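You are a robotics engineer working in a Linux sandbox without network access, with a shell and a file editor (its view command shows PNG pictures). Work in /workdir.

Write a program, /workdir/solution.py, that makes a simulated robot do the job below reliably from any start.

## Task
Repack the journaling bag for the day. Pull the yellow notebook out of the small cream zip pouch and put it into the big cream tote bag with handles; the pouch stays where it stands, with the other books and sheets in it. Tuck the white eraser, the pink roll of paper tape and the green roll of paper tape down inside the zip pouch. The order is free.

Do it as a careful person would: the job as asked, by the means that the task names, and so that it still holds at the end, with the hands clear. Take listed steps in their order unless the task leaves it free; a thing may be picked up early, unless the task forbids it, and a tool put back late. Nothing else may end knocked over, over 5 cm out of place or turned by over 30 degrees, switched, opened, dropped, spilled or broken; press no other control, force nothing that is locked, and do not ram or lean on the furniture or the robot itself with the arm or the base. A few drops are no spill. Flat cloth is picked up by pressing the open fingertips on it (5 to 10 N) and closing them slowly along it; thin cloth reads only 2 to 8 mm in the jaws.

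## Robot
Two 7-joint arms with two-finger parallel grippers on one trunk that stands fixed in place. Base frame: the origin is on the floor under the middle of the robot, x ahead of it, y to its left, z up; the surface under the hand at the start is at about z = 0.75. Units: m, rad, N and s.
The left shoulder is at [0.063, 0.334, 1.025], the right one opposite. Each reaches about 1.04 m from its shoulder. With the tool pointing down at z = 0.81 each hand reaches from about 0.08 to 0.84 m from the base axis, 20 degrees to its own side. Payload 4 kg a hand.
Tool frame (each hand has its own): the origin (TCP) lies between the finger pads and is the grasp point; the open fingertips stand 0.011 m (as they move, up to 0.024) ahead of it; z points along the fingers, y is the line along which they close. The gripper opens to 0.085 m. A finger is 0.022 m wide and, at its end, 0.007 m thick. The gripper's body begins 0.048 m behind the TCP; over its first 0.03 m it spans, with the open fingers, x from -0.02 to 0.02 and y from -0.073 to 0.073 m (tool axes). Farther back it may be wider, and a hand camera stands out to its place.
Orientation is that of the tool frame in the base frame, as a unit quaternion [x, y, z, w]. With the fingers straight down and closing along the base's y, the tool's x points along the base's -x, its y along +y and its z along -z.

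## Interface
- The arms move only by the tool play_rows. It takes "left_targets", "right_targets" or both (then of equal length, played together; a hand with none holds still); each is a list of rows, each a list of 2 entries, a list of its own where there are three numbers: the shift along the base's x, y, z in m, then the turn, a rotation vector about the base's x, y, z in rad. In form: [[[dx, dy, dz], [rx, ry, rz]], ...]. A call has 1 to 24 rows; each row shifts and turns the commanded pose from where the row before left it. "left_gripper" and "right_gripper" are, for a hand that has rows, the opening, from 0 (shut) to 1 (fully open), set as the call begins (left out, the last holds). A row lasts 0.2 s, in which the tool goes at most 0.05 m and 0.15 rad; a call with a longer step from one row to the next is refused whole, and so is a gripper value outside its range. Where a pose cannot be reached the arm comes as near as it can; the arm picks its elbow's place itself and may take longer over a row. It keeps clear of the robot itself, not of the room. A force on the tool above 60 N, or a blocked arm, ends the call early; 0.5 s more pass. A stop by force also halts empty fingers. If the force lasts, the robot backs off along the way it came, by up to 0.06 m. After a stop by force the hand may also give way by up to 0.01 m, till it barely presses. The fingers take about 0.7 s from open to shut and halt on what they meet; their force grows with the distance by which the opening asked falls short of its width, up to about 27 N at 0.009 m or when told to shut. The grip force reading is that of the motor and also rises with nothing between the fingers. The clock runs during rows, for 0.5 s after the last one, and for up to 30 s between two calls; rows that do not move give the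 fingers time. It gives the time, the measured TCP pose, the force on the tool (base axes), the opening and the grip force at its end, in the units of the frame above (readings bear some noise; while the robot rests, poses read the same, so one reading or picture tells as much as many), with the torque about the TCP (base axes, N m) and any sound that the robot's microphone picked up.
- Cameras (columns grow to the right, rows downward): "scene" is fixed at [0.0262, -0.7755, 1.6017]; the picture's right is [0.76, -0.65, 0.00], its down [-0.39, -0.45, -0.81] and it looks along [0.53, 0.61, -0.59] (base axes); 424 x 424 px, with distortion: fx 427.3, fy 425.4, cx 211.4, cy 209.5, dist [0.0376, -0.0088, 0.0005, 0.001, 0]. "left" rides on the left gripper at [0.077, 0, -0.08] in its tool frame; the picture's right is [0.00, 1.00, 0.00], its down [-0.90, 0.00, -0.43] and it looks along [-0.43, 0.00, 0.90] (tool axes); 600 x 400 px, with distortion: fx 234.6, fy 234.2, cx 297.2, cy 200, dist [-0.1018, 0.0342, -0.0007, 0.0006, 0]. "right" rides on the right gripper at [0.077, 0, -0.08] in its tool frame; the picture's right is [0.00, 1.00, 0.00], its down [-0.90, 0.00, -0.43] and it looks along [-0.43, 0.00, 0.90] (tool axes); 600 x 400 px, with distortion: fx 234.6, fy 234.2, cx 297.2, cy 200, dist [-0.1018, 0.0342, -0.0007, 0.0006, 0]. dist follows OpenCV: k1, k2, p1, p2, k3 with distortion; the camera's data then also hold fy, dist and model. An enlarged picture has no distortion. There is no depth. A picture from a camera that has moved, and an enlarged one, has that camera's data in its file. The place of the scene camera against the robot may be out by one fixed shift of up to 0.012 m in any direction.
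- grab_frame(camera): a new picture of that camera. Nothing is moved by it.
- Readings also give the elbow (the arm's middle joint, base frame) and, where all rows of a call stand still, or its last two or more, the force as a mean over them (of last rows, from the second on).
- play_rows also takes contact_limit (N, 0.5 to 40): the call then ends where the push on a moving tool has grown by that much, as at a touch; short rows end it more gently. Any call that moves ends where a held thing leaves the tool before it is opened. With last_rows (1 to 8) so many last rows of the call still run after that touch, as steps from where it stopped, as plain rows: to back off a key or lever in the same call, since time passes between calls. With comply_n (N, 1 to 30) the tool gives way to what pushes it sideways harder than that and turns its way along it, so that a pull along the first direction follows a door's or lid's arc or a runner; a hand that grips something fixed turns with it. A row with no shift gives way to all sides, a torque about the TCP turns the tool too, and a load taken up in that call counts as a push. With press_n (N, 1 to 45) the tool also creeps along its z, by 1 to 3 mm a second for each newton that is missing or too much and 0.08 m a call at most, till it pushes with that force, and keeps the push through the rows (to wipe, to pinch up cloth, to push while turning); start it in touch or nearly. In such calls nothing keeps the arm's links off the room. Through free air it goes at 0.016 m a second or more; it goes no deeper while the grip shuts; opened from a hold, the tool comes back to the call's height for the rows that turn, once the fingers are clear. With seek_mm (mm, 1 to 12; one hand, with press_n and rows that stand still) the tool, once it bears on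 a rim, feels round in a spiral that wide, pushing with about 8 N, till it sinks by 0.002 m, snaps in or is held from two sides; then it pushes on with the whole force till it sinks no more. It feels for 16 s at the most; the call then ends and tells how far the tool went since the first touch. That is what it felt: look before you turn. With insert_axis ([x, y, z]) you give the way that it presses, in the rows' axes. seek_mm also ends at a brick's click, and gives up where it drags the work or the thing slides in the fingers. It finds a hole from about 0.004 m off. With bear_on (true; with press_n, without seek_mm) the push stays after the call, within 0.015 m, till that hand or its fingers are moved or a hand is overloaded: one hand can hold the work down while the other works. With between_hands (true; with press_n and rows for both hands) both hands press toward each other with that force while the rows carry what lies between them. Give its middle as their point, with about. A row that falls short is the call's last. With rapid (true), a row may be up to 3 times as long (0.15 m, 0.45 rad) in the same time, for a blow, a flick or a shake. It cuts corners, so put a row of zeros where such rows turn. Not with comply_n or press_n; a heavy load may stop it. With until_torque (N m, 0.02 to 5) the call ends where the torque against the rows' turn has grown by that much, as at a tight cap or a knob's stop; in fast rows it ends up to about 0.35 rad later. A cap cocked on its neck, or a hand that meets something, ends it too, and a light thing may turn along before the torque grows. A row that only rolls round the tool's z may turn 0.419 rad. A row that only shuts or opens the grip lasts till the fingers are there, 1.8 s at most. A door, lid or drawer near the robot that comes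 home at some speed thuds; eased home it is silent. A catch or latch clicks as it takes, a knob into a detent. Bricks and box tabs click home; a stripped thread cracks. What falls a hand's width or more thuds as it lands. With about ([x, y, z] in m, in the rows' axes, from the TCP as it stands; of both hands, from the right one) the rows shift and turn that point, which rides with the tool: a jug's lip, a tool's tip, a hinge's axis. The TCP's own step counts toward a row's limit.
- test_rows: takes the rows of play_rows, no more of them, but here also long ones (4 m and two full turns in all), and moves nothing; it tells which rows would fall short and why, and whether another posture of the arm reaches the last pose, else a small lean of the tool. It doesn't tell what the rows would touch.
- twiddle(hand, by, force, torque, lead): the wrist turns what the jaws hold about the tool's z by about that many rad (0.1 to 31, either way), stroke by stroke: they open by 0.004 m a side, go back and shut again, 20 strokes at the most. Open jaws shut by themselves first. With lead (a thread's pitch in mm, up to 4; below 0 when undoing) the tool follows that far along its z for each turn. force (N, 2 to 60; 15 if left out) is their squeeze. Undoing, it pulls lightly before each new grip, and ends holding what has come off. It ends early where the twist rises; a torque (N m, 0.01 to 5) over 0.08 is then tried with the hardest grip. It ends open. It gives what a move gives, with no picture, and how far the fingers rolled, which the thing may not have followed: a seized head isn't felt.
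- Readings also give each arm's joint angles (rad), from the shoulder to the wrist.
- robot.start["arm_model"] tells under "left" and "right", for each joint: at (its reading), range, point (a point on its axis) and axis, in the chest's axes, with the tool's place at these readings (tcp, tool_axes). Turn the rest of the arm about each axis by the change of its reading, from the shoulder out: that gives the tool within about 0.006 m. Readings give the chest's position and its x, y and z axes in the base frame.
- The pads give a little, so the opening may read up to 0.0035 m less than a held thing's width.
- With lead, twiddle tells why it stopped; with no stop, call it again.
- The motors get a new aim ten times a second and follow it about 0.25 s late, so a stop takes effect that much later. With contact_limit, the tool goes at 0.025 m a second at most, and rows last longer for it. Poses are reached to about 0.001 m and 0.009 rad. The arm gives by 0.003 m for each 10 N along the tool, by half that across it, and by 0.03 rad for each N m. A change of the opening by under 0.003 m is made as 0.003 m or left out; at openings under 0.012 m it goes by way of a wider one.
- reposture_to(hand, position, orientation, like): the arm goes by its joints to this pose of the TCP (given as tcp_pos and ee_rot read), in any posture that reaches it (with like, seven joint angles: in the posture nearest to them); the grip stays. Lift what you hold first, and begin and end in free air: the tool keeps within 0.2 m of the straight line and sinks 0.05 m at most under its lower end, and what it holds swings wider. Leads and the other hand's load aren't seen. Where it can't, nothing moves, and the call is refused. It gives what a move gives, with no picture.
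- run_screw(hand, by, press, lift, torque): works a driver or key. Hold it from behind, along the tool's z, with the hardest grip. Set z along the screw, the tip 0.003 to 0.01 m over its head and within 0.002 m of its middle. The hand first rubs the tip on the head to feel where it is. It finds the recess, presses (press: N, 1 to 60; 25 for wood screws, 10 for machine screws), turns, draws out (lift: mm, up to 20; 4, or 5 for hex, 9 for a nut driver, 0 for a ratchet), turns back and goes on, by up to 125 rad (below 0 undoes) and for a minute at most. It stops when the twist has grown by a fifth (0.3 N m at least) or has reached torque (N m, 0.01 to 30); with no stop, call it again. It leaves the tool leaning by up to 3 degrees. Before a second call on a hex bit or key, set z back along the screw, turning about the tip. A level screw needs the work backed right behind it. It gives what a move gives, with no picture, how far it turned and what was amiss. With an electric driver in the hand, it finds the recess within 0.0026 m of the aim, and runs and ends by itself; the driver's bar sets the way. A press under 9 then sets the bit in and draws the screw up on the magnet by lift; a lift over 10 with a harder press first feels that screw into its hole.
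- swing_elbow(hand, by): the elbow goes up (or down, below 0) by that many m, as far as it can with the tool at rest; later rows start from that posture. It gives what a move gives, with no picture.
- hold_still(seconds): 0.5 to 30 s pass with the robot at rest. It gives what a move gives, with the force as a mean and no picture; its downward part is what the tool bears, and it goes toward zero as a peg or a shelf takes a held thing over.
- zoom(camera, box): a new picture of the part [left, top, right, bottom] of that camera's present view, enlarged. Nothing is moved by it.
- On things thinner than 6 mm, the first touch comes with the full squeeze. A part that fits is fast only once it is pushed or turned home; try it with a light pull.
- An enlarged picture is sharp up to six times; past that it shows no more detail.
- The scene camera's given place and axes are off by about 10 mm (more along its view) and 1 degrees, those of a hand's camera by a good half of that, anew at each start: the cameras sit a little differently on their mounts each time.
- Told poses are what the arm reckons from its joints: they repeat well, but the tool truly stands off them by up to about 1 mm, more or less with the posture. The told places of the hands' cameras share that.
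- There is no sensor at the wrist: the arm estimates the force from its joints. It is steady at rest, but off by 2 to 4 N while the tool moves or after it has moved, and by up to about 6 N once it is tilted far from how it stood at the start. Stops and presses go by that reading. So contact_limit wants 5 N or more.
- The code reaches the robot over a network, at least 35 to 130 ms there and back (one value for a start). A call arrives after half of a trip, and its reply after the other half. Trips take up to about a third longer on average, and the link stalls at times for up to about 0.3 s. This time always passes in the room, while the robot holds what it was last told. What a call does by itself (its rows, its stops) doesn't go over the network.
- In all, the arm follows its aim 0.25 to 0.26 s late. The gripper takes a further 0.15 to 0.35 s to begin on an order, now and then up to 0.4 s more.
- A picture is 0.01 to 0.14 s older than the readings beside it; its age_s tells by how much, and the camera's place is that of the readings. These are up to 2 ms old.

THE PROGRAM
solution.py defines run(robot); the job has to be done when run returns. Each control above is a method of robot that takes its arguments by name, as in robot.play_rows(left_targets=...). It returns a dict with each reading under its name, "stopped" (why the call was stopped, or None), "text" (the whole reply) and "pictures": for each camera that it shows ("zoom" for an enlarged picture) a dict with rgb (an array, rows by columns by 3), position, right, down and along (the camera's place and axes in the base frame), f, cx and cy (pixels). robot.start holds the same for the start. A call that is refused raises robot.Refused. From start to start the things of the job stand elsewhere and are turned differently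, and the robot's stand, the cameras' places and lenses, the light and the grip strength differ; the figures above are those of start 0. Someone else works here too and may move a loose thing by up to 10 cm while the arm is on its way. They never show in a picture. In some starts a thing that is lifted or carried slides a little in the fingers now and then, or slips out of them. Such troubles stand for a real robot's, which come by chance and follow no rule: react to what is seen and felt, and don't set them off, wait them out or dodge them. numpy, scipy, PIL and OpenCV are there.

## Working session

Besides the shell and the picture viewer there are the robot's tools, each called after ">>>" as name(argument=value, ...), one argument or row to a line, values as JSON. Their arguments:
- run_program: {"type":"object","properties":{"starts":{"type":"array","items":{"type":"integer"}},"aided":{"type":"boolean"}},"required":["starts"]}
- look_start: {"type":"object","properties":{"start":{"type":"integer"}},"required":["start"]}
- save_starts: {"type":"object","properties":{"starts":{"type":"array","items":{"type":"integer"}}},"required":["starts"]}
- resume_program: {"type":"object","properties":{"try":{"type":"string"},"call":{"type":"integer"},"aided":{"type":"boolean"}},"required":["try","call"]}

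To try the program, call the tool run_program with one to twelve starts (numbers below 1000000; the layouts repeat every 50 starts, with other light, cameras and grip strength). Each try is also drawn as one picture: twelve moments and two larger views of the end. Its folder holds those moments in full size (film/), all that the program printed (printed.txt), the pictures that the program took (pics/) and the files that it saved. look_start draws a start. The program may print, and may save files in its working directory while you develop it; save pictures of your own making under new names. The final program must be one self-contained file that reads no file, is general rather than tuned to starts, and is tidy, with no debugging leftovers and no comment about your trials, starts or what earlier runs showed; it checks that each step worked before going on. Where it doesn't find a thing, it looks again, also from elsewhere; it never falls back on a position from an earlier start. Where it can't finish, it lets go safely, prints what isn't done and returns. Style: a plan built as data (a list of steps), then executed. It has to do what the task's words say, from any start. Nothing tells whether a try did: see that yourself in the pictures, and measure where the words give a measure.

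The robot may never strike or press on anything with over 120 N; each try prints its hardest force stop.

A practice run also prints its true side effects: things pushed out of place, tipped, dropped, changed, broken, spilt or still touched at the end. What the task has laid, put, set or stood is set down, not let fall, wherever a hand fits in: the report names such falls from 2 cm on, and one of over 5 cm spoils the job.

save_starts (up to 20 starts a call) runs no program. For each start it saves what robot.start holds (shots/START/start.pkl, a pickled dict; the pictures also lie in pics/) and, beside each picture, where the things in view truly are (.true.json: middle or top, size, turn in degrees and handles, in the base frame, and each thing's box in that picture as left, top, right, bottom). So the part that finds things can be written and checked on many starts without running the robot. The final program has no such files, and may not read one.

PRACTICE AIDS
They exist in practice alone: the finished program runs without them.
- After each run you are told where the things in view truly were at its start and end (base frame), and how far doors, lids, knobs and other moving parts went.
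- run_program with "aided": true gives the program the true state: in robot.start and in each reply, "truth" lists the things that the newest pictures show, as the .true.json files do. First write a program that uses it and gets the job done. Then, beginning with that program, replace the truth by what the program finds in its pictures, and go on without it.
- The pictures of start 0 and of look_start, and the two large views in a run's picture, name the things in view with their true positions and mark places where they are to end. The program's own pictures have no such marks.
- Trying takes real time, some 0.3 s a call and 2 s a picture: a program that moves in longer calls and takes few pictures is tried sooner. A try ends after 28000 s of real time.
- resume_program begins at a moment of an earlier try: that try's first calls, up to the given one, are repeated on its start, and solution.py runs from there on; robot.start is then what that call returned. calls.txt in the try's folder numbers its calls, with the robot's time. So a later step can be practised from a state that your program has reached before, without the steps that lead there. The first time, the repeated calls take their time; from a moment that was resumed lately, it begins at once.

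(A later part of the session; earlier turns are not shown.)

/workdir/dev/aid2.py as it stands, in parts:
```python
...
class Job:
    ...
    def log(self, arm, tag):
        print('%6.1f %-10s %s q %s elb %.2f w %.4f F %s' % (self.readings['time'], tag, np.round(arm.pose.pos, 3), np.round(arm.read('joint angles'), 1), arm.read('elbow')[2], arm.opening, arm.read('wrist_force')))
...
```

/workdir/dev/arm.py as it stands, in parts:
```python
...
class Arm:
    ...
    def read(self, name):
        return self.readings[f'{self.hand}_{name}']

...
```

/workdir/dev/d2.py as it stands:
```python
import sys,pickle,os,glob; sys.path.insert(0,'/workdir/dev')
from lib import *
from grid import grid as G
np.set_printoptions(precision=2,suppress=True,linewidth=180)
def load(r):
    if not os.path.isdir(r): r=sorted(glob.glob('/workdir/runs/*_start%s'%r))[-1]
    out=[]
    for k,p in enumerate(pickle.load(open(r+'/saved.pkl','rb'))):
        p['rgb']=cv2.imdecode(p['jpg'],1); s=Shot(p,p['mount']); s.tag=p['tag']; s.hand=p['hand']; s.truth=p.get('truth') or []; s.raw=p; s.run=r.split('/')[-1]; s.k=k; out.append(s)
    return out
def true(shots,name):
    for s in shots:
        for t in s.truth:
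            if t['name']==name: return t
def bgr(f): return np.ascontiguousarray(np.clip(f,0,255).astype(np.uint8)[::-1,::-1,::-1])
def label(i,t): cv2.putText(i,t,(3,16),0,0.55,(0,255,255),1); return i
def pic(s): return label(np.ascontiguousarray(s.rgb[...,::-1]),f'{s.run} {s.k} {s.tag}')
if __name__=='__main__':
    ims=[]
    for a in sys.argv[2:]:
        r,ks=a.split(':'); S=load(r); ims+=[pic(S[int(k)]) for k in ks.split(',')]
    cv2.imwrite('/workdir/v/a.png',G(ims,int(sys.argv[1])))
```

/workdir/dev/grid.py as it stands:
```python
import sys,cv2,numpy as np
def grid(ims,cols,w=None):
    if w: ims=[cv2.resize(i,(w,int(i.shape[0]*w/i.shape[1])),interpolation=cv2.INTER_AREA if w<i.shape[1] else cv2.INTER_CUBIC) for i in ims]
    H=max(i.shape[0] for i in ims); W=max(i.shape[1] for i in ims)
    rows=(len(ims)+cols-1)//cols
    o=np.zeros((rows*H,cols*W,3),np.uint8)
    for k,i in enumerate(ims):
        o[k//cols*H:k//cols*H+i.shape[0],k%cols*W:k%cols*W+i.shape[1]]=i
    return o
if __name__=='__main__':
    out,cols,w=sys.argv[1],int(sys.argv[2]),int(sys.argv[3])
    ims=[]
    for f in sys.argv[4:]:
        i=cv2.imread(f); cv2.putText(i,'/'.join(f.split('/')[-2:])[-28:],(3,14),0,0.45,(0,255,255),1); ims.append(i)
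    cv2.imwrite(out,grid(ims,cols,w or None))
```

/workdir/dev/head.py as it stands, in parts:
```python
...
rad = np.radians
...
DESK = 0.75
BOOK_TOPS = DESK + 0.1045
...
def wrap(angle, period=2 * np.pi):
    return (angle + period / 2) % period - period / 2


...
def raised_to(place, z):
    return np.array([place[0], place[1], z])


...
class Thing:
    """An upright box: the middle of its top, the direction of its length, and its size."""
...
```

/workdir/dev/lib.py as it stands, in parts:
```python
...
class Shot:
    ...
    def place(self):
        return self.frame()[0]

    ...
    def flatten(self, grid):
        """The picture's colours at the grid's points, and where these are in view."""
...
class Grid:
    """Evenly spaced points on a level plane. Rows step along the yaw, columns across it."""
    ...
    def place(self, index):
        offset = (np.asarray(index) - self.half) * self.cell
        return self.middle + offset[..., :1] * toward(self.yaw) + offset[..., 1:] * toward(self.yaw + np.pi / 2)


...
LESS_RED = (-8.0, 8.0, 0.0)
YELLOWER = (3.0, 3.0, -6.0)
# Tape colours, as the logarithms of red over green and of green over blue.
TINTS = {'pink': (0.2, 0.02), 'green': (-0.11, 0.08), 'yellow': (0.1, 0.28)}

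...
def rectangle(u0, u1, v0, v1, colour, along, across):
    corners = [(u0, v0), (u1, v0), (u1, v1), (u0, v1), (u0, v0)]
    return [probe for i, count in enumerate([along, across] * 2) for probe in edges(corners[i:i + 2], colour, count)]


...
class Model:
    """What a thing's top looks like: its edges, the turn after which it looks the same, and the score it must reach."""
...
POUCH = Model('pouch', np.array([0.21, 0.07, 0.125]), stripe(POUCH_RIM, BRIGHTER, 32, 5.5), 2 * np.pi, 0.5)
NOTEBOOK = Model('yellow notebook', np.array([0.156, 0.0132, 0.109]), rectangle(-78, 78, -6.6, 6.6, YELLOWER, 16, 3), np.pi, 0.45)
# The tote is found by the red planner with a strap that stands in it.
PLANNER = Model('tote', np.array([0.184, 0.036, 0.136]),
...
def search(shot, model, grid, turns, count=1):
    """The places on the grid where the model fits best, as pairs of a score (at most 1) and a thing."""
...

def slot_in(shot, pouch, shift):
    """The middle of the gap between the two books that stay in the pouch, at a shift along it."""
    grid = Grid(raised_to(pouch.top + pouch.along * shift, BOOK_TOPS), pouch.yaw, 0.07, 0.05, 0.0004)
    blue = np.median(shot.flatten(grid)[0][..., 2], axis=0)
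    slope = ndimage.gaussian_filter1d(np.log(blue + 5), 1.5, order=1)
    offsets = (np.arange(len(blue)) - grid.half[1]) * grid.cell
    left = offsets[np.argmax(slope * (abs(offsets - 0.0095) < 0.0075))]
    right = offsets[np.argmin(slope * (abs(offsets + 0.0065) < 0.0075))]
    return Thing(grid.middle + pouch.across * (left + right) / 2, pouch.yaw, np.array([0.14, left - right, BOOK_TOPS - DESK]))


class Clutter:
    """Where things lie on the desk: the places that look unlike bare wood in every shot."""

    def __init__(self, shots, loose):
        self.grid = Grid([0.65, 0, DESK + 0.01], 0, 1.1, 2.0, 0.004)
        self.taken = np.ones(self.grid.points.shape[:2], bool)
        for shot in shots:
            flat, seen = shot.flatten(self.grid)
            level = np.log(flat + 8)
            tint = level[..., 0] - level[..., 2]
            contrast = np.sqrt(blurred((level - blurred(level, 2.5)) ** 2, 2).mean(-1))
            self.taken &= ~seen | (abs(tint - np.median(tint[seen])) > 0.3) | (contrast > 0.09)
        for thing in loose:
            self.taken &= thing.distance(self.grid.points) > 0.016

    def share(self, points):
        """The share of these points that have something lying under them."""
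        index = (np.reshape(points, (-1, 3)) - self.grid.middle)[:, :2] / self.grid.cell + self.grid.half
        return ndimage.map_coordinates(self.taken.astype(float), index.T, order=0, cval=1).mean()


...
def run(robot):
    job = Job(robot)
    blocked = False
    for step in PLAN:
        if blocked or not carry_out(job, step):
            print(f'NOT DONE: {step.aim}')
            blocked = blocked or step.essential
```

View /workdir/v/a.png

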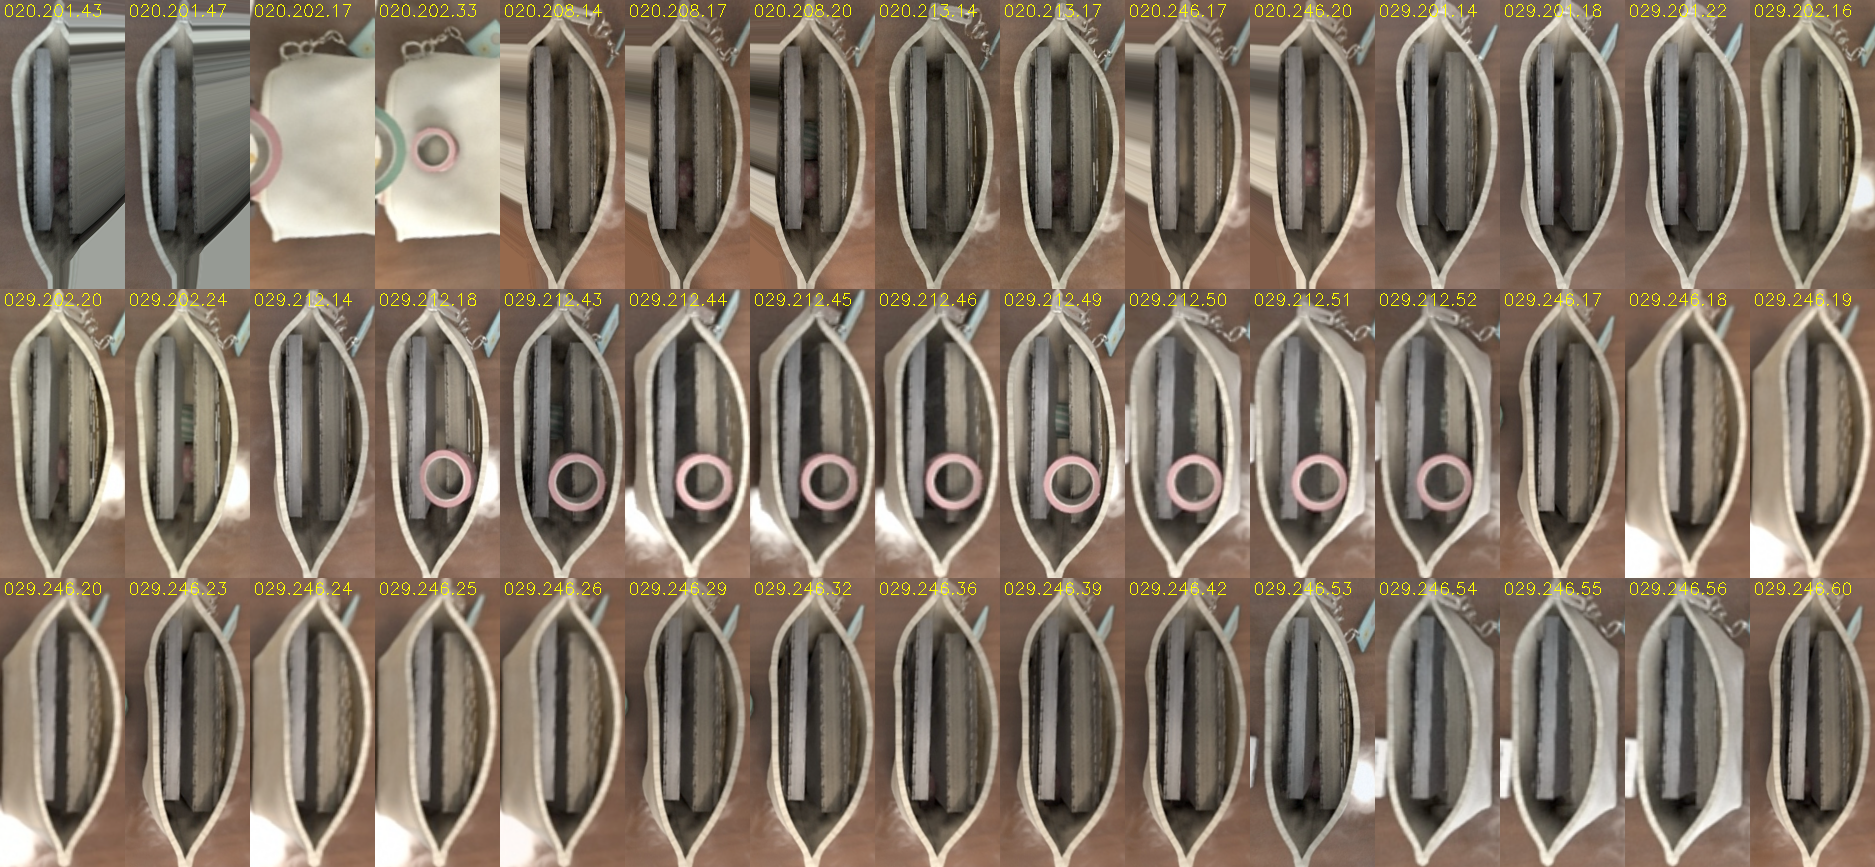

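```bash
cd /workdir/dev; cat > t22.py <<'E'
from d2 import *
import time
MEMO = Model('memo', np.array([0.146, 0.0125, 0.1045]), rectangle(-73, 73, -6.25, 6.25, (0,0,3.), 16, 2), np.pi, 0.45)
ims=[]
for r in sorted(glob.glob('/workdir/runs/02[09]*')):
    S=load(r)
    for s in S:
        if s.tag in('tuck','confirm_tucked','look_into_pouch'):
            t=[t for t in s.truth if t['name']=='canvas zip pouch']
            if not t or t[0]['tilt']>30: continue
            c=np.array(t[0]['centre'])
            cell=0.0025
            turns = np.arange(0, 2*np.pi + 1e-6, 2.5 * cell / 0.21)
            fits = search(s, POUCH, Grid(raised_to(c, POUCH.level), 0, 0.47,0.47, cell), turns, 2)
            th=fits[0][1]
            grid = Grid(raised_to(th.top, POUCH.level), th.yaw, *(POUCH.size[:2] + 0.025), 0.0008)
            sc,t2=search(s,POUCH,grid,np.arange(-10, 11) * 0.0008 / 0.21)[0]
            g=Grid(raised_to(t2.top,BOOK_TOPS)+t2.across*0.015,t2.yaw,0.2,0.05,0.0005)
            mf=search(s,MEMO,g,rad(np.arange(-4,4.1,0.25)),1)[0]
            m=[t for t in s.truth if t['name']=='white memo book']
            e=(mf[1].top-np.array(m[0]['centre'])) if m else np.zeros(3)
            print(s.run,s.k,s.tag[:6],'h %.2f'%(s.place[2]-0.875),'scan %.2f %.2f'%(fits[0][0],fits[1][0]),(th.top-c)[:2]*1e3,'%.1f'%np.degrees(wrap(th.yaw)),'ref %.2f'%sc,'%.1f'%np.degrees(wrap(t2.yaw)),'memo %.2f'%mf[0],'%.1f %.1f'%(e@t2.along*1e3,e@t2.across*1e3),'yaw %.1f'%np.degrees(wrap(mf[1].yaw)),m and (m[0]['yaw'],m[0]['tilt']))
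E
time python t22.py
```

```text
Traceback (most recent call last):
  File "/workdir/dev/t22.py", line 10, in <module>
    if not t or t[0]['tilt']>30: continue
                ~~~~^^^^^^^^
KeyError: 'tilt'

real	0m0.831s
user	0m0.873s
sys	0m0.136s
```

```bash
cd /workdir/dev; sed -i "s/t\[0\]\['tilt'\]>30/t[0]['centre'][2]<0.8/; s/m\[0\]\['yaw'\],m\[0\]\['tilt'\]/m[0].get('yaw'),m[0].get('tilt')/" t22.py; time python t22.py
```

```text
020_start201 7 look_i h 0.19 scan 0.78 0.36 [ 0.  -2.5] -8.7 ref 0.85 -7.6 memo 0.88 -0.8 -0.5 yaw -7.9 (-89.0, 90)
020_start201 14 tuck h 0.17 scan 0.61 0.26 [ 2.5 -2.5] -7.0 ref 0.57 -7.2 memo 0.84 0.0 0.0 yaw -7.5 []
020_start201 17 tuck h 0.17 scan 0.48 0.33 [ 0.  -2.5] -7.0 ref 0.48 -7.0 memo 0.86 0.0 0.0 yaw -7.8 []
020_start201 33 tuck h 0.17 scan 0.44 0.30 [-2.5  2.5] -8.7 ref 0.44 -7.6 memo 0.79 -2.4 0.9 yaw -7.4 (-97.0, 90)
020_start201 43 tuck h 0.17 scan 0.46 0.30 [0. 0.] -8.7 ref 0.46 -7.6 memo 0.81 -2.2 0.4 yaw -7.4 (-98.0, 90)
020_start201 47 tuck h 0.17 scan 0.45 0.31 [2.5 0. ] -10.4 ref 0.43 -8.2 memo 0.81 -1.9 0.7 yaw -7.5 (-98.0, 90)
020_start201 48 look_i h 0.20 scan 0.85 0.39 [0. 0.] -7.0 ref 0.87 -7.2 memo 0.68 -1.2 -0.9 yaw -7.5 (-97.0, 90)
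020_start202 7 look_i h 0.20 scan 0.79 0.42 [0. 0.] -7.0 ref 0.84 -7.2 memo 0.78 7.3 -0.4 yaw -7.7 (-89.0, 90)
020_start208 7 look_i h 0.19 scan 0.78 0.38 [0. 0.] -7.0 ref 0.85 -7.0 memo 0.84 -2.5 0.2 yaw -7.3 (-89.0, 90)
020_start208 14 tuck h 0.17 scan 0.68 0.29 [0. 0.] -7.0 ref 0.66 -7.2 memo 0.89 0.0 0.0 yaw -7.5 []
020_start208 17 tuck h 0.17 scan 0.66 0.32 [0. 0.] -7.0 ref 0.65 -7.7 memo 0.89 0.0 0.0 yaw -7.4 []
020_start208 20 tuck h 0.17 scan 0.64 0.32 [0. 0.] -7.0 ref 0.61 -7.2 memo 0.89 0.0 0.0 yaw -7.5 []
020_start208 21 look_i h 0.19 scan 0.83 0.37 [0. 0.] -7.0 ref 0.82 -7.2 memo 0.72 6.3 0.5 yaw -7.5 (-98.0, 90)
020_start213 7 look_i h 0.20 scan 0.84 0.35 [0. 0.] -7.0 ref 0.90 -7.2 memo 0.89 -0.3 1.2 yaw -7.5 (-89.0, 90)
020_start213 14 tuck h 0.17 scan 0.85 0.35 [0. 0.] -7.0 ref 0.84 -7.2 memo 0.90 0.0 0.0 yaw -7.5 []
020_start213 17 tuck h 0.17 scan 0.84 0.33 [0. 0.] -7.0 ref 0.85 -7.0 memo 0.91 -0.6 -0.4 yaw -7.3 (-97.0, 90)
020_start213 102 look_i h 0.20 scan 0.86 0.35 [0. 0.] -7.0 ref 0.83 -7.2 memo 0.84 -0.0 0.1 yaw -7.5 (-96.0, 90)
020_start246 7 look_i h 0.19 scan 0.82 0.45 [0. 0.] -7.0 ref 0.85 -7.2 memo 0.84 -2.6 0.4 yaw -8.0 (-89.0, 90)
020_start246 10 look_i h 0.19 scan 0.85 0.44 [0. 0.] -7.0 ref 0.85 -7.2 memo 0.62 6.1 1.0 yaw -7.2 (-97.0, 90)
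020_start246 17 tuck h 0.17 scan 0.67 0.31 [0. 0.] -7.0 ref 0.66 -7.0 memo 0.89 0.0 0.0 yaw -7.3 []
020_start246 20 tuck h 0.17 scan 0.62 0.32 [0. 0.] -7.0 ref 0.65 -7.2 memo 0.87 0.0 0.0 yaw -7.5 []
020_start246 105 look_i h 0.19 scan 0.82 0.46 [-2.5  0. ] -7.0 ref 0.80 -7.2 memo 0.71 -1.9 0.7 yaw -7.5 (-93.0, 90)
029_start201 7 look_i h 0.19 scan 0.75 0.38 [ 2.5 -2.5] -7.0 ref 0.86 -7.2 memo 0.93 -0.6 -0.5 yaw -8.0 (-89.0, 90)
029_start201 14 tuck h 0.16 scan 0.83 0.34 [ 2.5 -2.5] -7.0 ref 0.67 -7.2 memo 0.70 1.4 -1.4 yaw -7.5 (-95.0, 89)
029_start201 15 look_i h 0.23 scan 0.78 0.47 [ 0.  -2.5] -7.0 ref 0.81 -7.2 memo 0.74 1.9 -1.4 yaw -7.5 (-99.0, 89)
029_start201 18 tuck h 0.16 scan 0.81 0.32 [ 2.5 -2.5] -7.0 ref 0.87 -7.0 memo 0.83 1.3 -1.4 yaw -7.8 (-99.0, 89)
029_start201 19 look_i h 0.23 scan 0.77 0.47 [ 0.  -2.5] -7.0 ref 0.81 -7.2 memo 0.74 1.4 -1.4 yaw -7.5 (-97.0, 90)
029_start201 22 tuck h 0.16 scan 0.82 0.33 [0. 0.] -7.0 ref 0.88 -7.2 memo 0.81 0.9 -1.6 yaw -7.7 (-97.0, 90)
029_start201 23 look_i h 0.23 scan 0.73 0.46 [0. 0.] -7.0 ref 0.79 -7.0 memo 0.74 0.6 -0.8 yaw -7.3 (-96.0, 90)
029_start202 7 look_i h 0.20 scan 0.79 0.32 [0. 0.] -7.0 ref 0.85 -7.5 memo 0.79 7.1 -0.4 yaw -7.7 (-89.0, 90)
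029_start202 16 tuck h 0.17 scan 0.80 0.33 [0. 0.] -8.7 ref 0.73 -7.4 memo 0.81 -1.5 0.9 yaw -7.7 (-94.0, 90)
029_start202 17 look_i h 0.24 scan 0.76 0.34 [0. 0.] -7.0 ref 0.81 -8.1 memo 0.70 9.7 -0.8 yaw -7.9 (-97.0, 90)
029_start202 20 tuck h 0.17 scan 0.83 0.35 [0. 0.] -8.7 ref 0.82 -7.6 memo 0.81 -1.4 0.9 yaw -8.4 (-97.0, 90)
029_start202 21 look_i h 0.24 scan 0.78 0.41 [0. 0.] -7.0 ref 0.81 -8.1 memo 0.73 9.2 -0.8 yaw -7.9 (-93.0, 90)
029_start202 24 tuck h 0.17 scan 0.79 0.44 [0. 0.] -8.7 ref 0.81 -7.6 memo 0.80 -1.9 1.2 yaw -8.4 (-93.0, 90)
029_start202 25 look_i h 0.24 scan 0.75 0.42 [0. 0.] -7.0 ref 0.80 -8.1 memo 0.72 9.7 -1.3 yaw -7.9 (-99.0, 90)
029_start212 7 look_i h 0.19 scan 0.76 0.32 [0. 0.] -7.0 ref 0.84 -7.2 memo 0.84 6.5 -0.7 yaw -7.7 (-89.0, 90)
029_start212 14 tuck h 0.16 scan 0.73 0.36 [ 2.5 -2.5] -7.0 ref 0.56 -7.7 memo 0.75 -0.2 -1.0 yaw -7.4 (-98.0, 90)
029_start212 15 look_i h 0.23 scan 0.70 0.44 [-2.5 -2.5] -7.0 ref 0.74 -7.0 memo 0.64 -0.7 -1.1 yaw -7.3 (-98.0, 90)
029_start212 18 tuck h 0.16 scan 0.77 0.44 [-2.5  0. ] -7.0 ref 0.74 -7.2 memo 0.74 -1.4 0.3 yaw -7.7 (-98.0, 90)
029_start212 19 look_i h 0.23 scan 0.54 0.37 [2.5 2.5] -12.1 ref 0.46 -10.8 memo 0.69 -0.6 -1.1 yaw -8.3 (74.0, 90)
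029_start212 20 look_i h 0.33 scan 0.53 0.37 [5.  2.5] -10.4 ref 0.46 -9.8 memo 0.63 7.8 -0.6 yaw -8.8 (74.0, 90)
029_start212 21 look_i h 0.33 scan 0.53 0.37 [2.5 2.5] -10.4 ref 0.46 -9.8 memo 0.64 7.5 -0.7 yaw -9.3 (74.0, 90)
029_start212 22 look_i h 0.33 scan 0.52 0.34 [2.5 2.5] -10.4 ref 0.49 -9.8 memo 0.62 8.0 -0.7 yaw -8.8 (74.0, 90)
029_start212 43 tuck h 0.16 scan 0.46 0.37 [2.5 2.5] -12.1 ref 0.42 -10.2 memo 0.77 0.6 -1.0 yaw -8.4 (74.0, 90)
029_start212 44 tuck h 0.26 scan 0.46 0.39 [20.  -2.5] 8.5 ref 0.49 7.9 memo 0.23 2.4 -7.2 yaw 3.9 (74.0, 90)
029_start212 45 tuck h 0.26 scan 0.46 0.38 [20.  -2.5] 8.5 ref 0.50 7.9 memo 0.22 2.1 -7.2 yaw 4.4 (74.0, 90)
029_start212 46 tuck h 0.26 scan 0.46 0.40 [20.  -2.5] 8.5 ref 0.49 7.9 memo 0.22 2.9 -6.2 yaw 3.9 (74.0, 90)
029_start212 49 tuck h 0.16 scan 0.51 0.35 [2.5 2.5] -12.1 ref 0.36 -11.3 memo 0.75 -1.7 0.5 yaw -8.3 (74.0, 90)
029_start212 50 tuck h 0.26 scan 0.46 0.34 [-2.5  0. ] -8.7 ref 0.45 -9.8 memo 0.62 -1.8 -0.5 yaw -8.6 (74.0, 90)
029_start212 51 tuck h 0.26 scan 0.46 0.35 [-2.5  0. ] -8.7 ref 0.46 -9.8 memo 0.65 -1.8 -0.5 yaw -8.8 (74.0, 90)
029_start212 52 tuck h 0.26 scan 0.45 0.34 [-2.5  0. ] -8.7 ref 0.43 -9.8 memo 0.65 -1.8 -0.5 yaw -8.6 (74.0, 90)
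029_start246 7 look_i h 0.19 scan 0.83 0.40 [0. 0.] -7.0 ref 0.85 -7.2 memo 0.83 -2.1 0.9 yaw -7.5 (-89.0, 90)
029_start246 10 look_i h 0.19 scan 0.79 0.45 [0. 0.] -8.7 ref 0.81 -8.1 memo 0.62 -2.0 1.6 yaw -8.8 (-94.0, 90)
029_start246 17 tuck h 0.16 scan 0.76 0.32 [0. 0.] -8.7 ref 0.47 -8.5 memo 0.82 0.6 -0.3 yaw -8.3 (-98.0, 89)
029_start246 18 tuck h 0.25 scan 0.58 0.36 [0. 0.] -8.7 ref 0.48 -7.0 memo 0.47 -1.6 -0.5 yaw -9.5 (-98.0, 89)
029_start246 19 tuck h 0.25 scan 0.57 0.36 [0. 0.] -8.7 ref 0.48 -7.0 memo 0.45 8.4 -1.5 yaw -8.0 (-98.0, 89)
029_start246 20 tuck h 0.25 scan 0.58 0.36 [0. 0.] -8.7 ref 0.48 -7.0 memo 0.47 -1.6 -0.5 yaw -9.2 (-98.0, 89)
029_start246 23 tuck h 0.16 scan 0.76 0.33 [0. 0.] -8.7 ref 0.49 -8.5 memo 0.80 0.3 -0.8 yaw -8.3 (-98.0, 89)
029_start246 24 tuck h 0.25 scan 0.58 0.36 [0. 0.] -8.7 ref 0.49 -7.0 memo 0.45 7.9 -2.0 yaw -8.0 (-98.0, 89)
029_start246 25 tuck h 0.25 scan 0.58 0.35 [0. 0.] -8.7 ref 0.49 -7.0 memo 0.45 -4.6 -1.0 yaw -9.5 (-98.0, 89)
029_start246 26 tuck h 0.25 scan 0.58 0.30 [0. 0.] -8.7 ref 0.48 -7.0 memo 0.47 -2.1 -1.0 yaw -9.5 (-98.0, 89)
029_start246 29 tuck h 0.16 scan 0.76 0.32 [0. 0.] -8.7 ref 0.50 -8.5 memo 0.81 0.6 -0.8 yaw -8.3 (-98.0, 89)
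029_start246 32 tuck h 0.16 scan 0.76 0.32 [-2.5  0. ] -8.7 ref 0.71 -8.3 memo 0.85 -5.4 -0.1 yaw -9.0 (-100.0, 89)
029_start246 33 look_i h 0.23 scan 0.62 0.46 [-2.5  0. ] -8.7 ref 0.63 -8.3 memo 0.73 -1.2 -0.0 yaw -9.0 (-109.0, 90)
029_start246 36 tuck h 0.16 scan 0.70 0.32 [-2.5  0. ] -8.7 ref 0.65 -7.6 memo 0.86 -5.1 -0.5 yaw -9.1 (-109.0, 90)
029_start246 39 tuck h 0.16 scan 0.74 0.31 [-2.5  0. ] -8.7 ref 0.68 -8.3 memo 0.82 -4.6 -0.1 yaw -9.0 (-102.0, 90)
029_start246 42 tuck h 0.16 scan 0.77 0.33 [-2.5  0. ] -8.7 ref 0.71 -8.7 memo 0.86 -4.9 -0.0 yaw -9.2 (-102.0, 90)
029_start246 53 tuck h 0.17 scan 0.54 0.48 [-2.5  0. ] -8.7 ref 0.45 -9.4 memo 0.84 -0.3 1.1 yaw -9.6 (178.0, 90)
029_start246 54 tuck h 0.26 scan 0.43 0.35 [-5.  -2.5] -10.4 ref 0.37 -9.3 memo 0.78 -0.0 0.8 yaw -9.6 (178.0, 90)
029_start246 55 tuck h 0.26 scan 0.43 0.34 [-5.  -2.5] -10.4 ref 0.37 -9.3 memo 0.77 0.2 0.9 yaw -9.8 (178.0, 90)
029_start246 56 tuck h 0.26 scan 0.43 0.30 [-5.  -2.5] -10.4 ref 0.36 -9.3 memo 0.77 0.0 0.0 yaw -9.6 []
029_start246 60 tuck h 0.16 scan 0.74 0.31 [-2.5  0. ] -8.7 ref 0.61 -9.4 memo 0.84 -4.8 0.3 yaw -9.6 (178.0, 90)
029_start246 61 look_i h 0.23 scan 0.59 0.46 [-2.5  0. ] -8.7 ref 0.58 -10.5 memo 0.75 -0.5 0.1 yaw -10.0 (-101.0, 90)
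real	0m56.307s
user	0m55.208s
sys	0m1.288s
```

```bash
cd /workdir/runs; grep -v -E "unwind|look [0-9]+ survey" 029_start212/log.txt | sed -n '20,175p' | cut -c1-170
```

```text
 119.9 stow_notebook yellow notebook
 127.1   look 10 stow_notebook right w 13.6 inhand [-0.2  0.4 -0.2] tilt 119 yaw -178.0
 134.3   stowed at 8.6 [1.2, -0.8, 1.8]
 141.9 confirm_notebook yellow notebook
 147.3   look 11 look_into_tote right w 85.2 
 147.3   locate tote at [ 972.2 -271.6] moved [0. 0.] err [5.2 4.4]
 147.3 take pink roll
 147.3 approach pink roll
 147.3   grasp right head 120 pitch 50 side 1 width 42 cost 0.01
 154.2   look 12 approach right w 66.4 
 154.2   locate pink roll at [494.9 -77.7] moved [0. 0.] err [-0.1 -0.7]
 154.2   grasp right head 120 pitch 50 side 1 width 42 cost 0.01
 156.9   lower 1.5 [1.0, -2.7, 2.1]
 158.8   hold w 42.0 dz 1.5
 159.9   look 13 take right w 42.0 inhand [0. 0. 0.] tilt 0 yaw -87.0
 159.9 tuck pink roll
 167.3   look 14 tuck right w 41.6 inhand [-0.8  0.3  0.6] tilt 50 yaw -135.0
 167.3   locate pouch at [ 672.1 -455.8] moved [ 0.8 -0.1] err [ 1.1 -0.8]
 167.3   slot centre 2.0 width 14.4 shift -32
 176.3   inserted depth 4.6 pitch -32 w 41.6
 180.2   inserted depth 1.6 pitch -15 w 41.6
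 187.0   inserted depth 5.5 pitch -34 w 41.6
 190.1 press_down pink roll
 195.8   lower -0.7 [1.2, -0.7, 2.0]
 195.8   pressed -0.7
 199.3 confirm_tucked pink roll
 204.7   look 15 look_into_pouch right w 84.8 
 204.7   locate pouch at [ 670.4 -455.9] moved [-1.7 -0.1] err [-0.6 -0.9]
 204.7   locate pink roll None true [0.638, -0.459, 0.863]
 204.7 take green roll
 204.7 approach green roll
 204.7   grasp right head 285 pitch 50 side -1 width 42 cost 0.16
 211.1   look 16 approach right w 66.0 
 211.1   locate green roll at [ 601.2 -310.1] moved [0.8 0.8] err [-0.8 -0.1]
 211.1   grasp right head 285 pitch 50 side -1 width 42 cost 0.16
 214.0   lower -0.3 [1.3, -0.1, 2.8]
 215.9   hold w 41.2 dz 0.2
 216.9   look 17 take right w 41.2 inhand [0. 0. 0.] tilt 0 yaw -108.0
 216.9 tuck green roll
 222.2   look 18 tuck right w 41.2 inhand [-1.1 -0.7 -0.1] tilt 56 yaw -147.0
 222.2   locate pouch at [ 669.7 -455. ] moved [-0.7  0.9] err [-1.3  0. ]
 222.2   slot centre 1.6 width 15.2 shift 18
 229.4   inserted depth 4.3 pitch -36 w 41.2
 237.0   inserted depth 2.7 pitch -40 w 41.2
 244.3   inserted depth 4.7 pitch -34 w 41.2
 249.7   inserted depth 5.6 pitch -31 w 41.2
 252.8 press_down green roll
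 258.3   lower 0.1 [1.4, -1.2, 2.1]
 258.3   pressed 0.1
 261.8 confirm_tucked green roll
 266.8   look 19 look_into_pouch right w 84.8 
 266.8   locate pouch None true [0.671, -0.456, 0.808]
 270.6   look 20 look_into_pouch right w 84.8 
 270.6   locate pouch None true [0.671, -0.456, 0.808]
 273.6   look 21 look_into_pouch right w 84.8 
 273.6   locate pouch None true [0.671, -0.456, 0.808]
 276.5   look 22 look_into_pouch right w 84.8 
 276.5   locate pouch at [ 673.3 -453.8] moved [3.6 1.1] err [2.3 2.2]
 276.5   TROUBLE in look_into_pouch Trouble('the pouch is not where it was') w 84.8 [ 635.5 -448.1 1109.7] [-0.2  0.3  0.1  1.3 -0.   1.   0. ]
 276.5 recover
 279.2 park
 283.4 take green roll
 283.4 approach green roll
 283.4 search_desk green roll
 283.4 park
 318.1   TROUBLE in search_desk Trouble('the green roll is not in sight') w 84.8 [ 349.9 -479.6 1200.2] [-0.4 -0.2  0.1  1.5 -0.   1.5  0.1]
 318.1 recover
 322.5 park
 326.1 take green roll
 326.1 approach green roll
 326.1 search_desk green roll
 326.1 park
 360.6   TROUBLE in search_desk Trouble('the green roll is not in sight') w 84.8 [ 350.  -479.3 1200. ] [-0.4 -0.2  0.1  1.5 -0.   1.5  0.1]
 360.6 recover
 364.9 park
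 368.4 take green roll
 368.4 approach green roll
 368.4 search_desk green roll
 368.4 park
 403.1   TROUBLE in search_desk Trouble('the green roll is not in sight') w 84.8 [ 350.1 -480.3 1199.5] [-0.4 -0.1  0.1  1.5 -0.   1.5  0.1]
 403.1 recover
 407.3 park
 410.8 take eraser
 410.8 approach eraser
 410.8   grasp right head 118 pitch 50 side 1 width 62 cost 0.38
 417.3   look 41 approach right w 84.8 
 417.3   locate eraser at [ 326.8 -235.7] moved [1.6 0.7] err [-0.2 -1.7]
 417.3   grasp right head 118 pitch 50 side 1 width 62 cost 0.38
 420.2   lower 0.1 [1.5, -3.1, 0.1]
 422.2   hold w 62.0 dz 0.1
 423.2   look 42 take right w 62.0 inhand [0. 0. 0.] tilt 0 yaw 28.0
 423.2 tuck eraser
 430.6   look 43 tuck right w 62.0 inhand [-1.6 -0.3  0.4] tilt 54 yaw -10.0
 430.6   locate pouch None true [0.671, -0.456, 0.808]
 434.3   look 44 tuck right w 62.0 inhand [-0.5  0.2  0.6] tilt 54 yaw -10.0
 434.3   locate pouch None true [0.671, -0.456, 0.808]
 437.1   look 45 tuck right w 62.0 inhand [-0.5  0.2  0.6] tilt 54 yaw -10.0
 437.1   locate pouch None true [0.671, -0.456, 0.808]
 439.8   look 46 tuck right w 62.0 inhand [-0.7  0.4  0.3] tilt 54 yaw -10.0
 439.8   locate pouch None true [0.671, -0.456, 0.808]
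 439.8   TROUBLE in tuck Trouble('the pouch is not where it was') w 62.0 [ 671.1 -466.3 1064. ] [-0.2  0.9  0.1  0.4 -0.1  1.8  1.6]
 439.8 recover
 439.8 set_down
 448.7   lower 1.7 [0.7, 0.4, 4.1]
 453.1 park
 463.9 take eraser
 463.9 approach eraser
 463.9   grasp right head -51 pitch 50 side -1 width 22 cost 0.47
 471.4   look 47 approach right w 46.0 
 471.4   locate eraser at [552.6  71.6] moved [-1.1  0.1] err [-2.4 -0.4]
 471.4   grasp right head 309 pitch 50 side -1 width 22 cost 0.47
 474.4   lower 0.3 [1.7, 0.8, 3.3]
 476.3   hold w 22.0 dz 0.4
 477.4   look 48 take right w 22.0 inhand [0. 0. 0.] tilt 0 yaw -49.0
 477.4 tuck eraser
 485.0   look 49 tuck right w 22.0 inhand [-1.6  0.   0.2] tilt 53 yaw -100.0
 485.0   locate pouch None true [0.671, -0.456, 0.808]
 488.9   look 50 tuck right w 22.0 inhand [-1.4  0.1  1.3] tilt 55 yaw -101.0
 488.9   locate pouch None true [0.671, -0.456, 0.808]
 491.6   look 51 tuck right w 22.0 inhand [-1.6  0.2  0.9] tilt 55 yaw -100.0
 491.6   locate pouch None true [0.671, -0.456, 0.808]
 494.4   look 52 tuck right w 22.0 inhand [-1.4 -0.2  1.1] tilt 55 yaw -100.0
 494.4   locate pouch None true [0.671, -0.456, 0.808]
 494.4   TROUBLE in tuck Trouble('the pouch is not where it was') w 22.0 [ 675.5 -442.5 1064.8] [-0.3  0.9 -0.7  0.5  0.6  1.9 -1.7]
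 494.4 recover
 494.4 set_down
 504.1   lower 3.2 [-1.2, -0.4, 5.2]
 509.1 park
 517.3 take eraser
 517.3 approach eraser
 517.3   grasp right head 399 pitch 50 side -1 width 22 cost 0.37
 524.7   look 53 approach right w 46.0 
 524.7   locate eraser at [563.8  78. ] moved [ 1.4 -0.5] err [-1.2 -2. ]
 524.7   grasp right head 39 pitch 50 side -1 width 22 cost 0.37
 527.4   lower -0.3 [1.1, 0.4, 3.0]
 529.4   hold w 22.0 dz -0.1
 530.4   look 54 take right w 22.0 inhand [0. 0. 0.] tilt 0 yaw 39.0
 530.4 tuck eraser
 532.4   STOPPED stopped in row 6 (right hand): the held thing left the tool; the commanded pose  [541.7  60.1 945.1]
 532.4   TROUBLE in tuck Trouble('the right arm was stopped: stopped in row 6 (right hand): the held thing left the tool; the commanded pose is now the measured one') w 1
 532.4 recover
 533.9 park
 541.8 take eraser
 541.8 approach eraser
 541.8   grasp right head 39 pitch 50 side -1 width 22 cost 0.37
 549.2   look 55 approach right w 46.0 
 549.2   locate eraser None true [0.493, 0.034, 0.756]
 553.5   look 56 approach right w 46.0 
 553.5   locate eraser at [492.6  33.3] moved [-71.2 -44.8] err [-0.4 -0.7]
 553.5   grasp right head 92 pitch 50 side 1 width 22 cost 0.13
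 558.0   look 57 approach right w 46.0 
 558.0   locate eraser at [493.4  32.5] moved [ 0.8 -0.8] err [ 0.4 -1.5]
 558.0   grasp right head 95 pitch 50 side 1 width 22 cost 0.13
 560.9   lower -0.5 [1.8, -1.5, 1.4]
 562.8   hold w 22.0 dz -0.1
 563.9   look 58 take right w 22.0 inhand [0. 0. 0.] tilt 180 yaw -84.0
```

```bash
cd /workdir/dev; cp job.py job_v2.py; cp find.py find_v2.py; cat feas.py; python - <<'E'
import re
f=open('find.py').read()
f=f.replace('''YELLOWER = (3.0, 3.0, -6.0)
''','''YELLOWER = (3.0, 3.0, -6.0)
WHITER = (0.0, 0.0, 3.0)
''')
f=f.replace('''# The tote is found''','''MEMO = Model('white memo book', np.array([0.146, 0.0125, BOOK_TOPS - DESK]), rectangle(-73, 73, -6.25, 6.25, WHITER, 16, 2), np.pi, 0.55)
# The tote is found''')
a=f.index('def slot_in'); b=f.index('class Clutter')
f=f[:a]+'''def gap_in(shot, pouch):
    """The gap that the notebook has left in the pouch, to the right of the memo book. None if it does not show."""
    grid = Grid(raised_to(pouch.top + pouch.across * 0.015, BOOK_TOPS), pouch.yaw, 0.2, 0.05, 0.0005)
    score, memo = search(shot, MEMO, grid, rad(np.arange(-5, 5.1, 0.25)))[0]
    if score < MEMO.least:
        return None
    grid = Grid(memo.top, memo.yaw, 0.11, 0.07, 0.0004)
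    blue = np.median(shot.flatten(grid)[0][..., 2], axis=0)
    slope = ndimage.gaussian_filter1d(np.log(blue + 5), 1.5, order=1)
    offsets = (np.arange(len(blue)) - grid.half[1]) * grid.cell
    left = offsets[np.argmax(slope * (abs(offsets + MEMO.size[1] / 2) < 0.002))]
    right = offsets[np.argmin(slope * (abs(offsets - left + 0.014) < 0.008))]
    middle = memo.top + memo.across * (left + right) / 2 + memo.along * ((pouch.top - memo.top) @ memo.along)
    return Thing(middle, memo.yaw, np.array([MEMO.size[0], left - right, MEMO.size[2]]))


'''+f[b:]
open('find.py','w').write(f)
E
cat head.py arm.py cam.py find.py job.py > lib.py
cat > t23.py <<'E'
from d2 import *
ims=[]
for r in sorted(glob.glob('/workdir/runs/029*')):
    S=load(r)
    for s in S:
        if s.tag in('tuck',) and s.place[2]<1.07:
            t=[t for t in s.truth if t['name']=='canvas zip pouch']
            if not t or t[0]['centre'][2]<0.8: continue
            c=np.array(t[0]['centre']); pouch=Thing(c,rad(-7.2),POUCH.size)
            gap=gap_in(s,pouch)
            print(s.run,s.k,gap and ('%.1f w %.1f yaw %.1f'%((gap.top-c)@pouch.across*1e3,gap.size[1]*1e3,np.degrees(gap.yaw))))
            if gap:
                g=Grid(gap.top,gap.yaw,0.18,0.06,0.0005); f,_=s.flatten(g); im=bgr(255*(f/255)**0.7)
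                for e in(-1,1):
                    x=int(round(60+e*gap.size[1]/2/0.0005)); im[::8,x]=(0,0,255); im[1::8,x]=(0,0,255)
                ims.append(label(im,f'{s.run[9:]}.{s.k}'))
cv2.imwrite('/workdir/v/a.png',G(ims,10))
E
python t23.py
```

```text
import json,sys; sys.path.insert(0,'/workdir/dev')
from lib import *
np.set_printoptions(precision=3,suppress=True,linewidth=160)
class R:
    start={'chest position':[0,0,1.025]}
class C:
    def share(self,p): return 0
def layout(s):
    T={}
    for c in ['scene','left','right']:
        for t in json.load(open(f'/workdir/shots/{s}/pics/000_{c}.true.json'))['things']: T[(t['name'],tuple(t['centre']))]=t
    J=Job(R()); J.clutter=C(); rolls=[PINK_ROLL,GREEN_ROLL]
    for (n,c),t in T.items():
        if 'pouch' in n: J.places[POUCH]=Thing(raised_to(c,POUCH.level),rad(-7.6),POUCH.size)
        if 'washi' in n and c[0]<1 and rolls: m=rolls.pop(); J.places[m]=Thing(raised_to(c,m.level),0,m.size)
        if n=='eraser': J.places[ERASER]=Thing(raised_to(c,ERASER.level),rad(t['yaw']),ERASER.size)
    if POUCH not in J.places: return None
    J.places[PLANNER]=Thing(raised_to(J.places[POUCH].top+[0.302,0.184,0],PLANNER.level),np.pi/2,PLANNER.size)
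    return J
if __name__=='__main__':
  rng=np.random.default_rng(0); tot=bad=0
  for s in range(50):
    J=layout(s)
    if J is None: print(s,'no pouch'); continue
    p=J.places[POUCH]
    g=J.choose_book_grasp(J.arms,Thing(raised_to(p.top,0.865),p.yaw,NOTEBOOK.size)); J.arm=g.arm
    l='%2d py %.2f %s c%.1f'%(s,p.top[1],g.arm.hand[0],g.cost)
    for m in SLOT_SHIFTS:
        if m not in J.places: l+=' | ---'; continue
        o=sorted(J.grasp_options(m),key=lambda g:g.cost); it=J.places[m]
        l+=' | %s %s n%d %s'%(m.name[0],it.top[:2]-[0,p.top[1]],len(o),'%s%d %.1f'%(o[0].arm.hand[0],o[0].side,o[0].cost) if o else 'NONE')
        k=0
        for a in rng.uniform(0,6.28,2):
            J.places[m]=q=replace(it,top=it.top+toward(a)*rng.uniform(0.04,0.1))
            if min(b.distance(q.top) for b in J.bags)<0.03 or q.top[0]<0.22: continue
            tot+=1
            if not any(J.grasp_options(m)): k+=1; bad+=1
        J.places[m]=it; l+=' x%d'%k
    print(l)
  print(tot,bad)
029_start201 14 0.3 w 14.0 yaw -7.7
029_start201 18 -0.2 w 14.0 yaw -7.7
029_start201 22 -0.0 w 14.4 yaw -7.7
029_start202 16 2.9 w 14.8 yaw -8.0
029_start202 20 2.9 w 14.8 yaw -8.5
029_start202 24 2.1 w 17.2 yaw -8.5
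029_start212 14 1.3 w 13.6 yaw -7.5
029_start212 18 5.2 w 8.0 yaw -7.7
029_start212 43 1.8 w 16.8 yaw -8.5
029_start212 49 3.0 w 17.6 yaw -8.5
029_start246 17 0.4 w 10.0 yaw -8.2
029_start246 23 0.3 w 10.4 yaw -8.5
029_start246 29 0.0 w 10.0 yaw -8.2
029_start246 32 -0.7 w 11.2 yaw -8.9
029_start246 36 -0.8 w 12.4 yaw -9.2
029_start246 39 -0.9 w 10.8 yaw -8.9
029_start246 42 -1.3 w 10.4 yaw -9.2
029_start246 53 0.5 w 10.0 yaw -9.5
029_start246 60 -0.1 w 9.6 yaw -10.0
```

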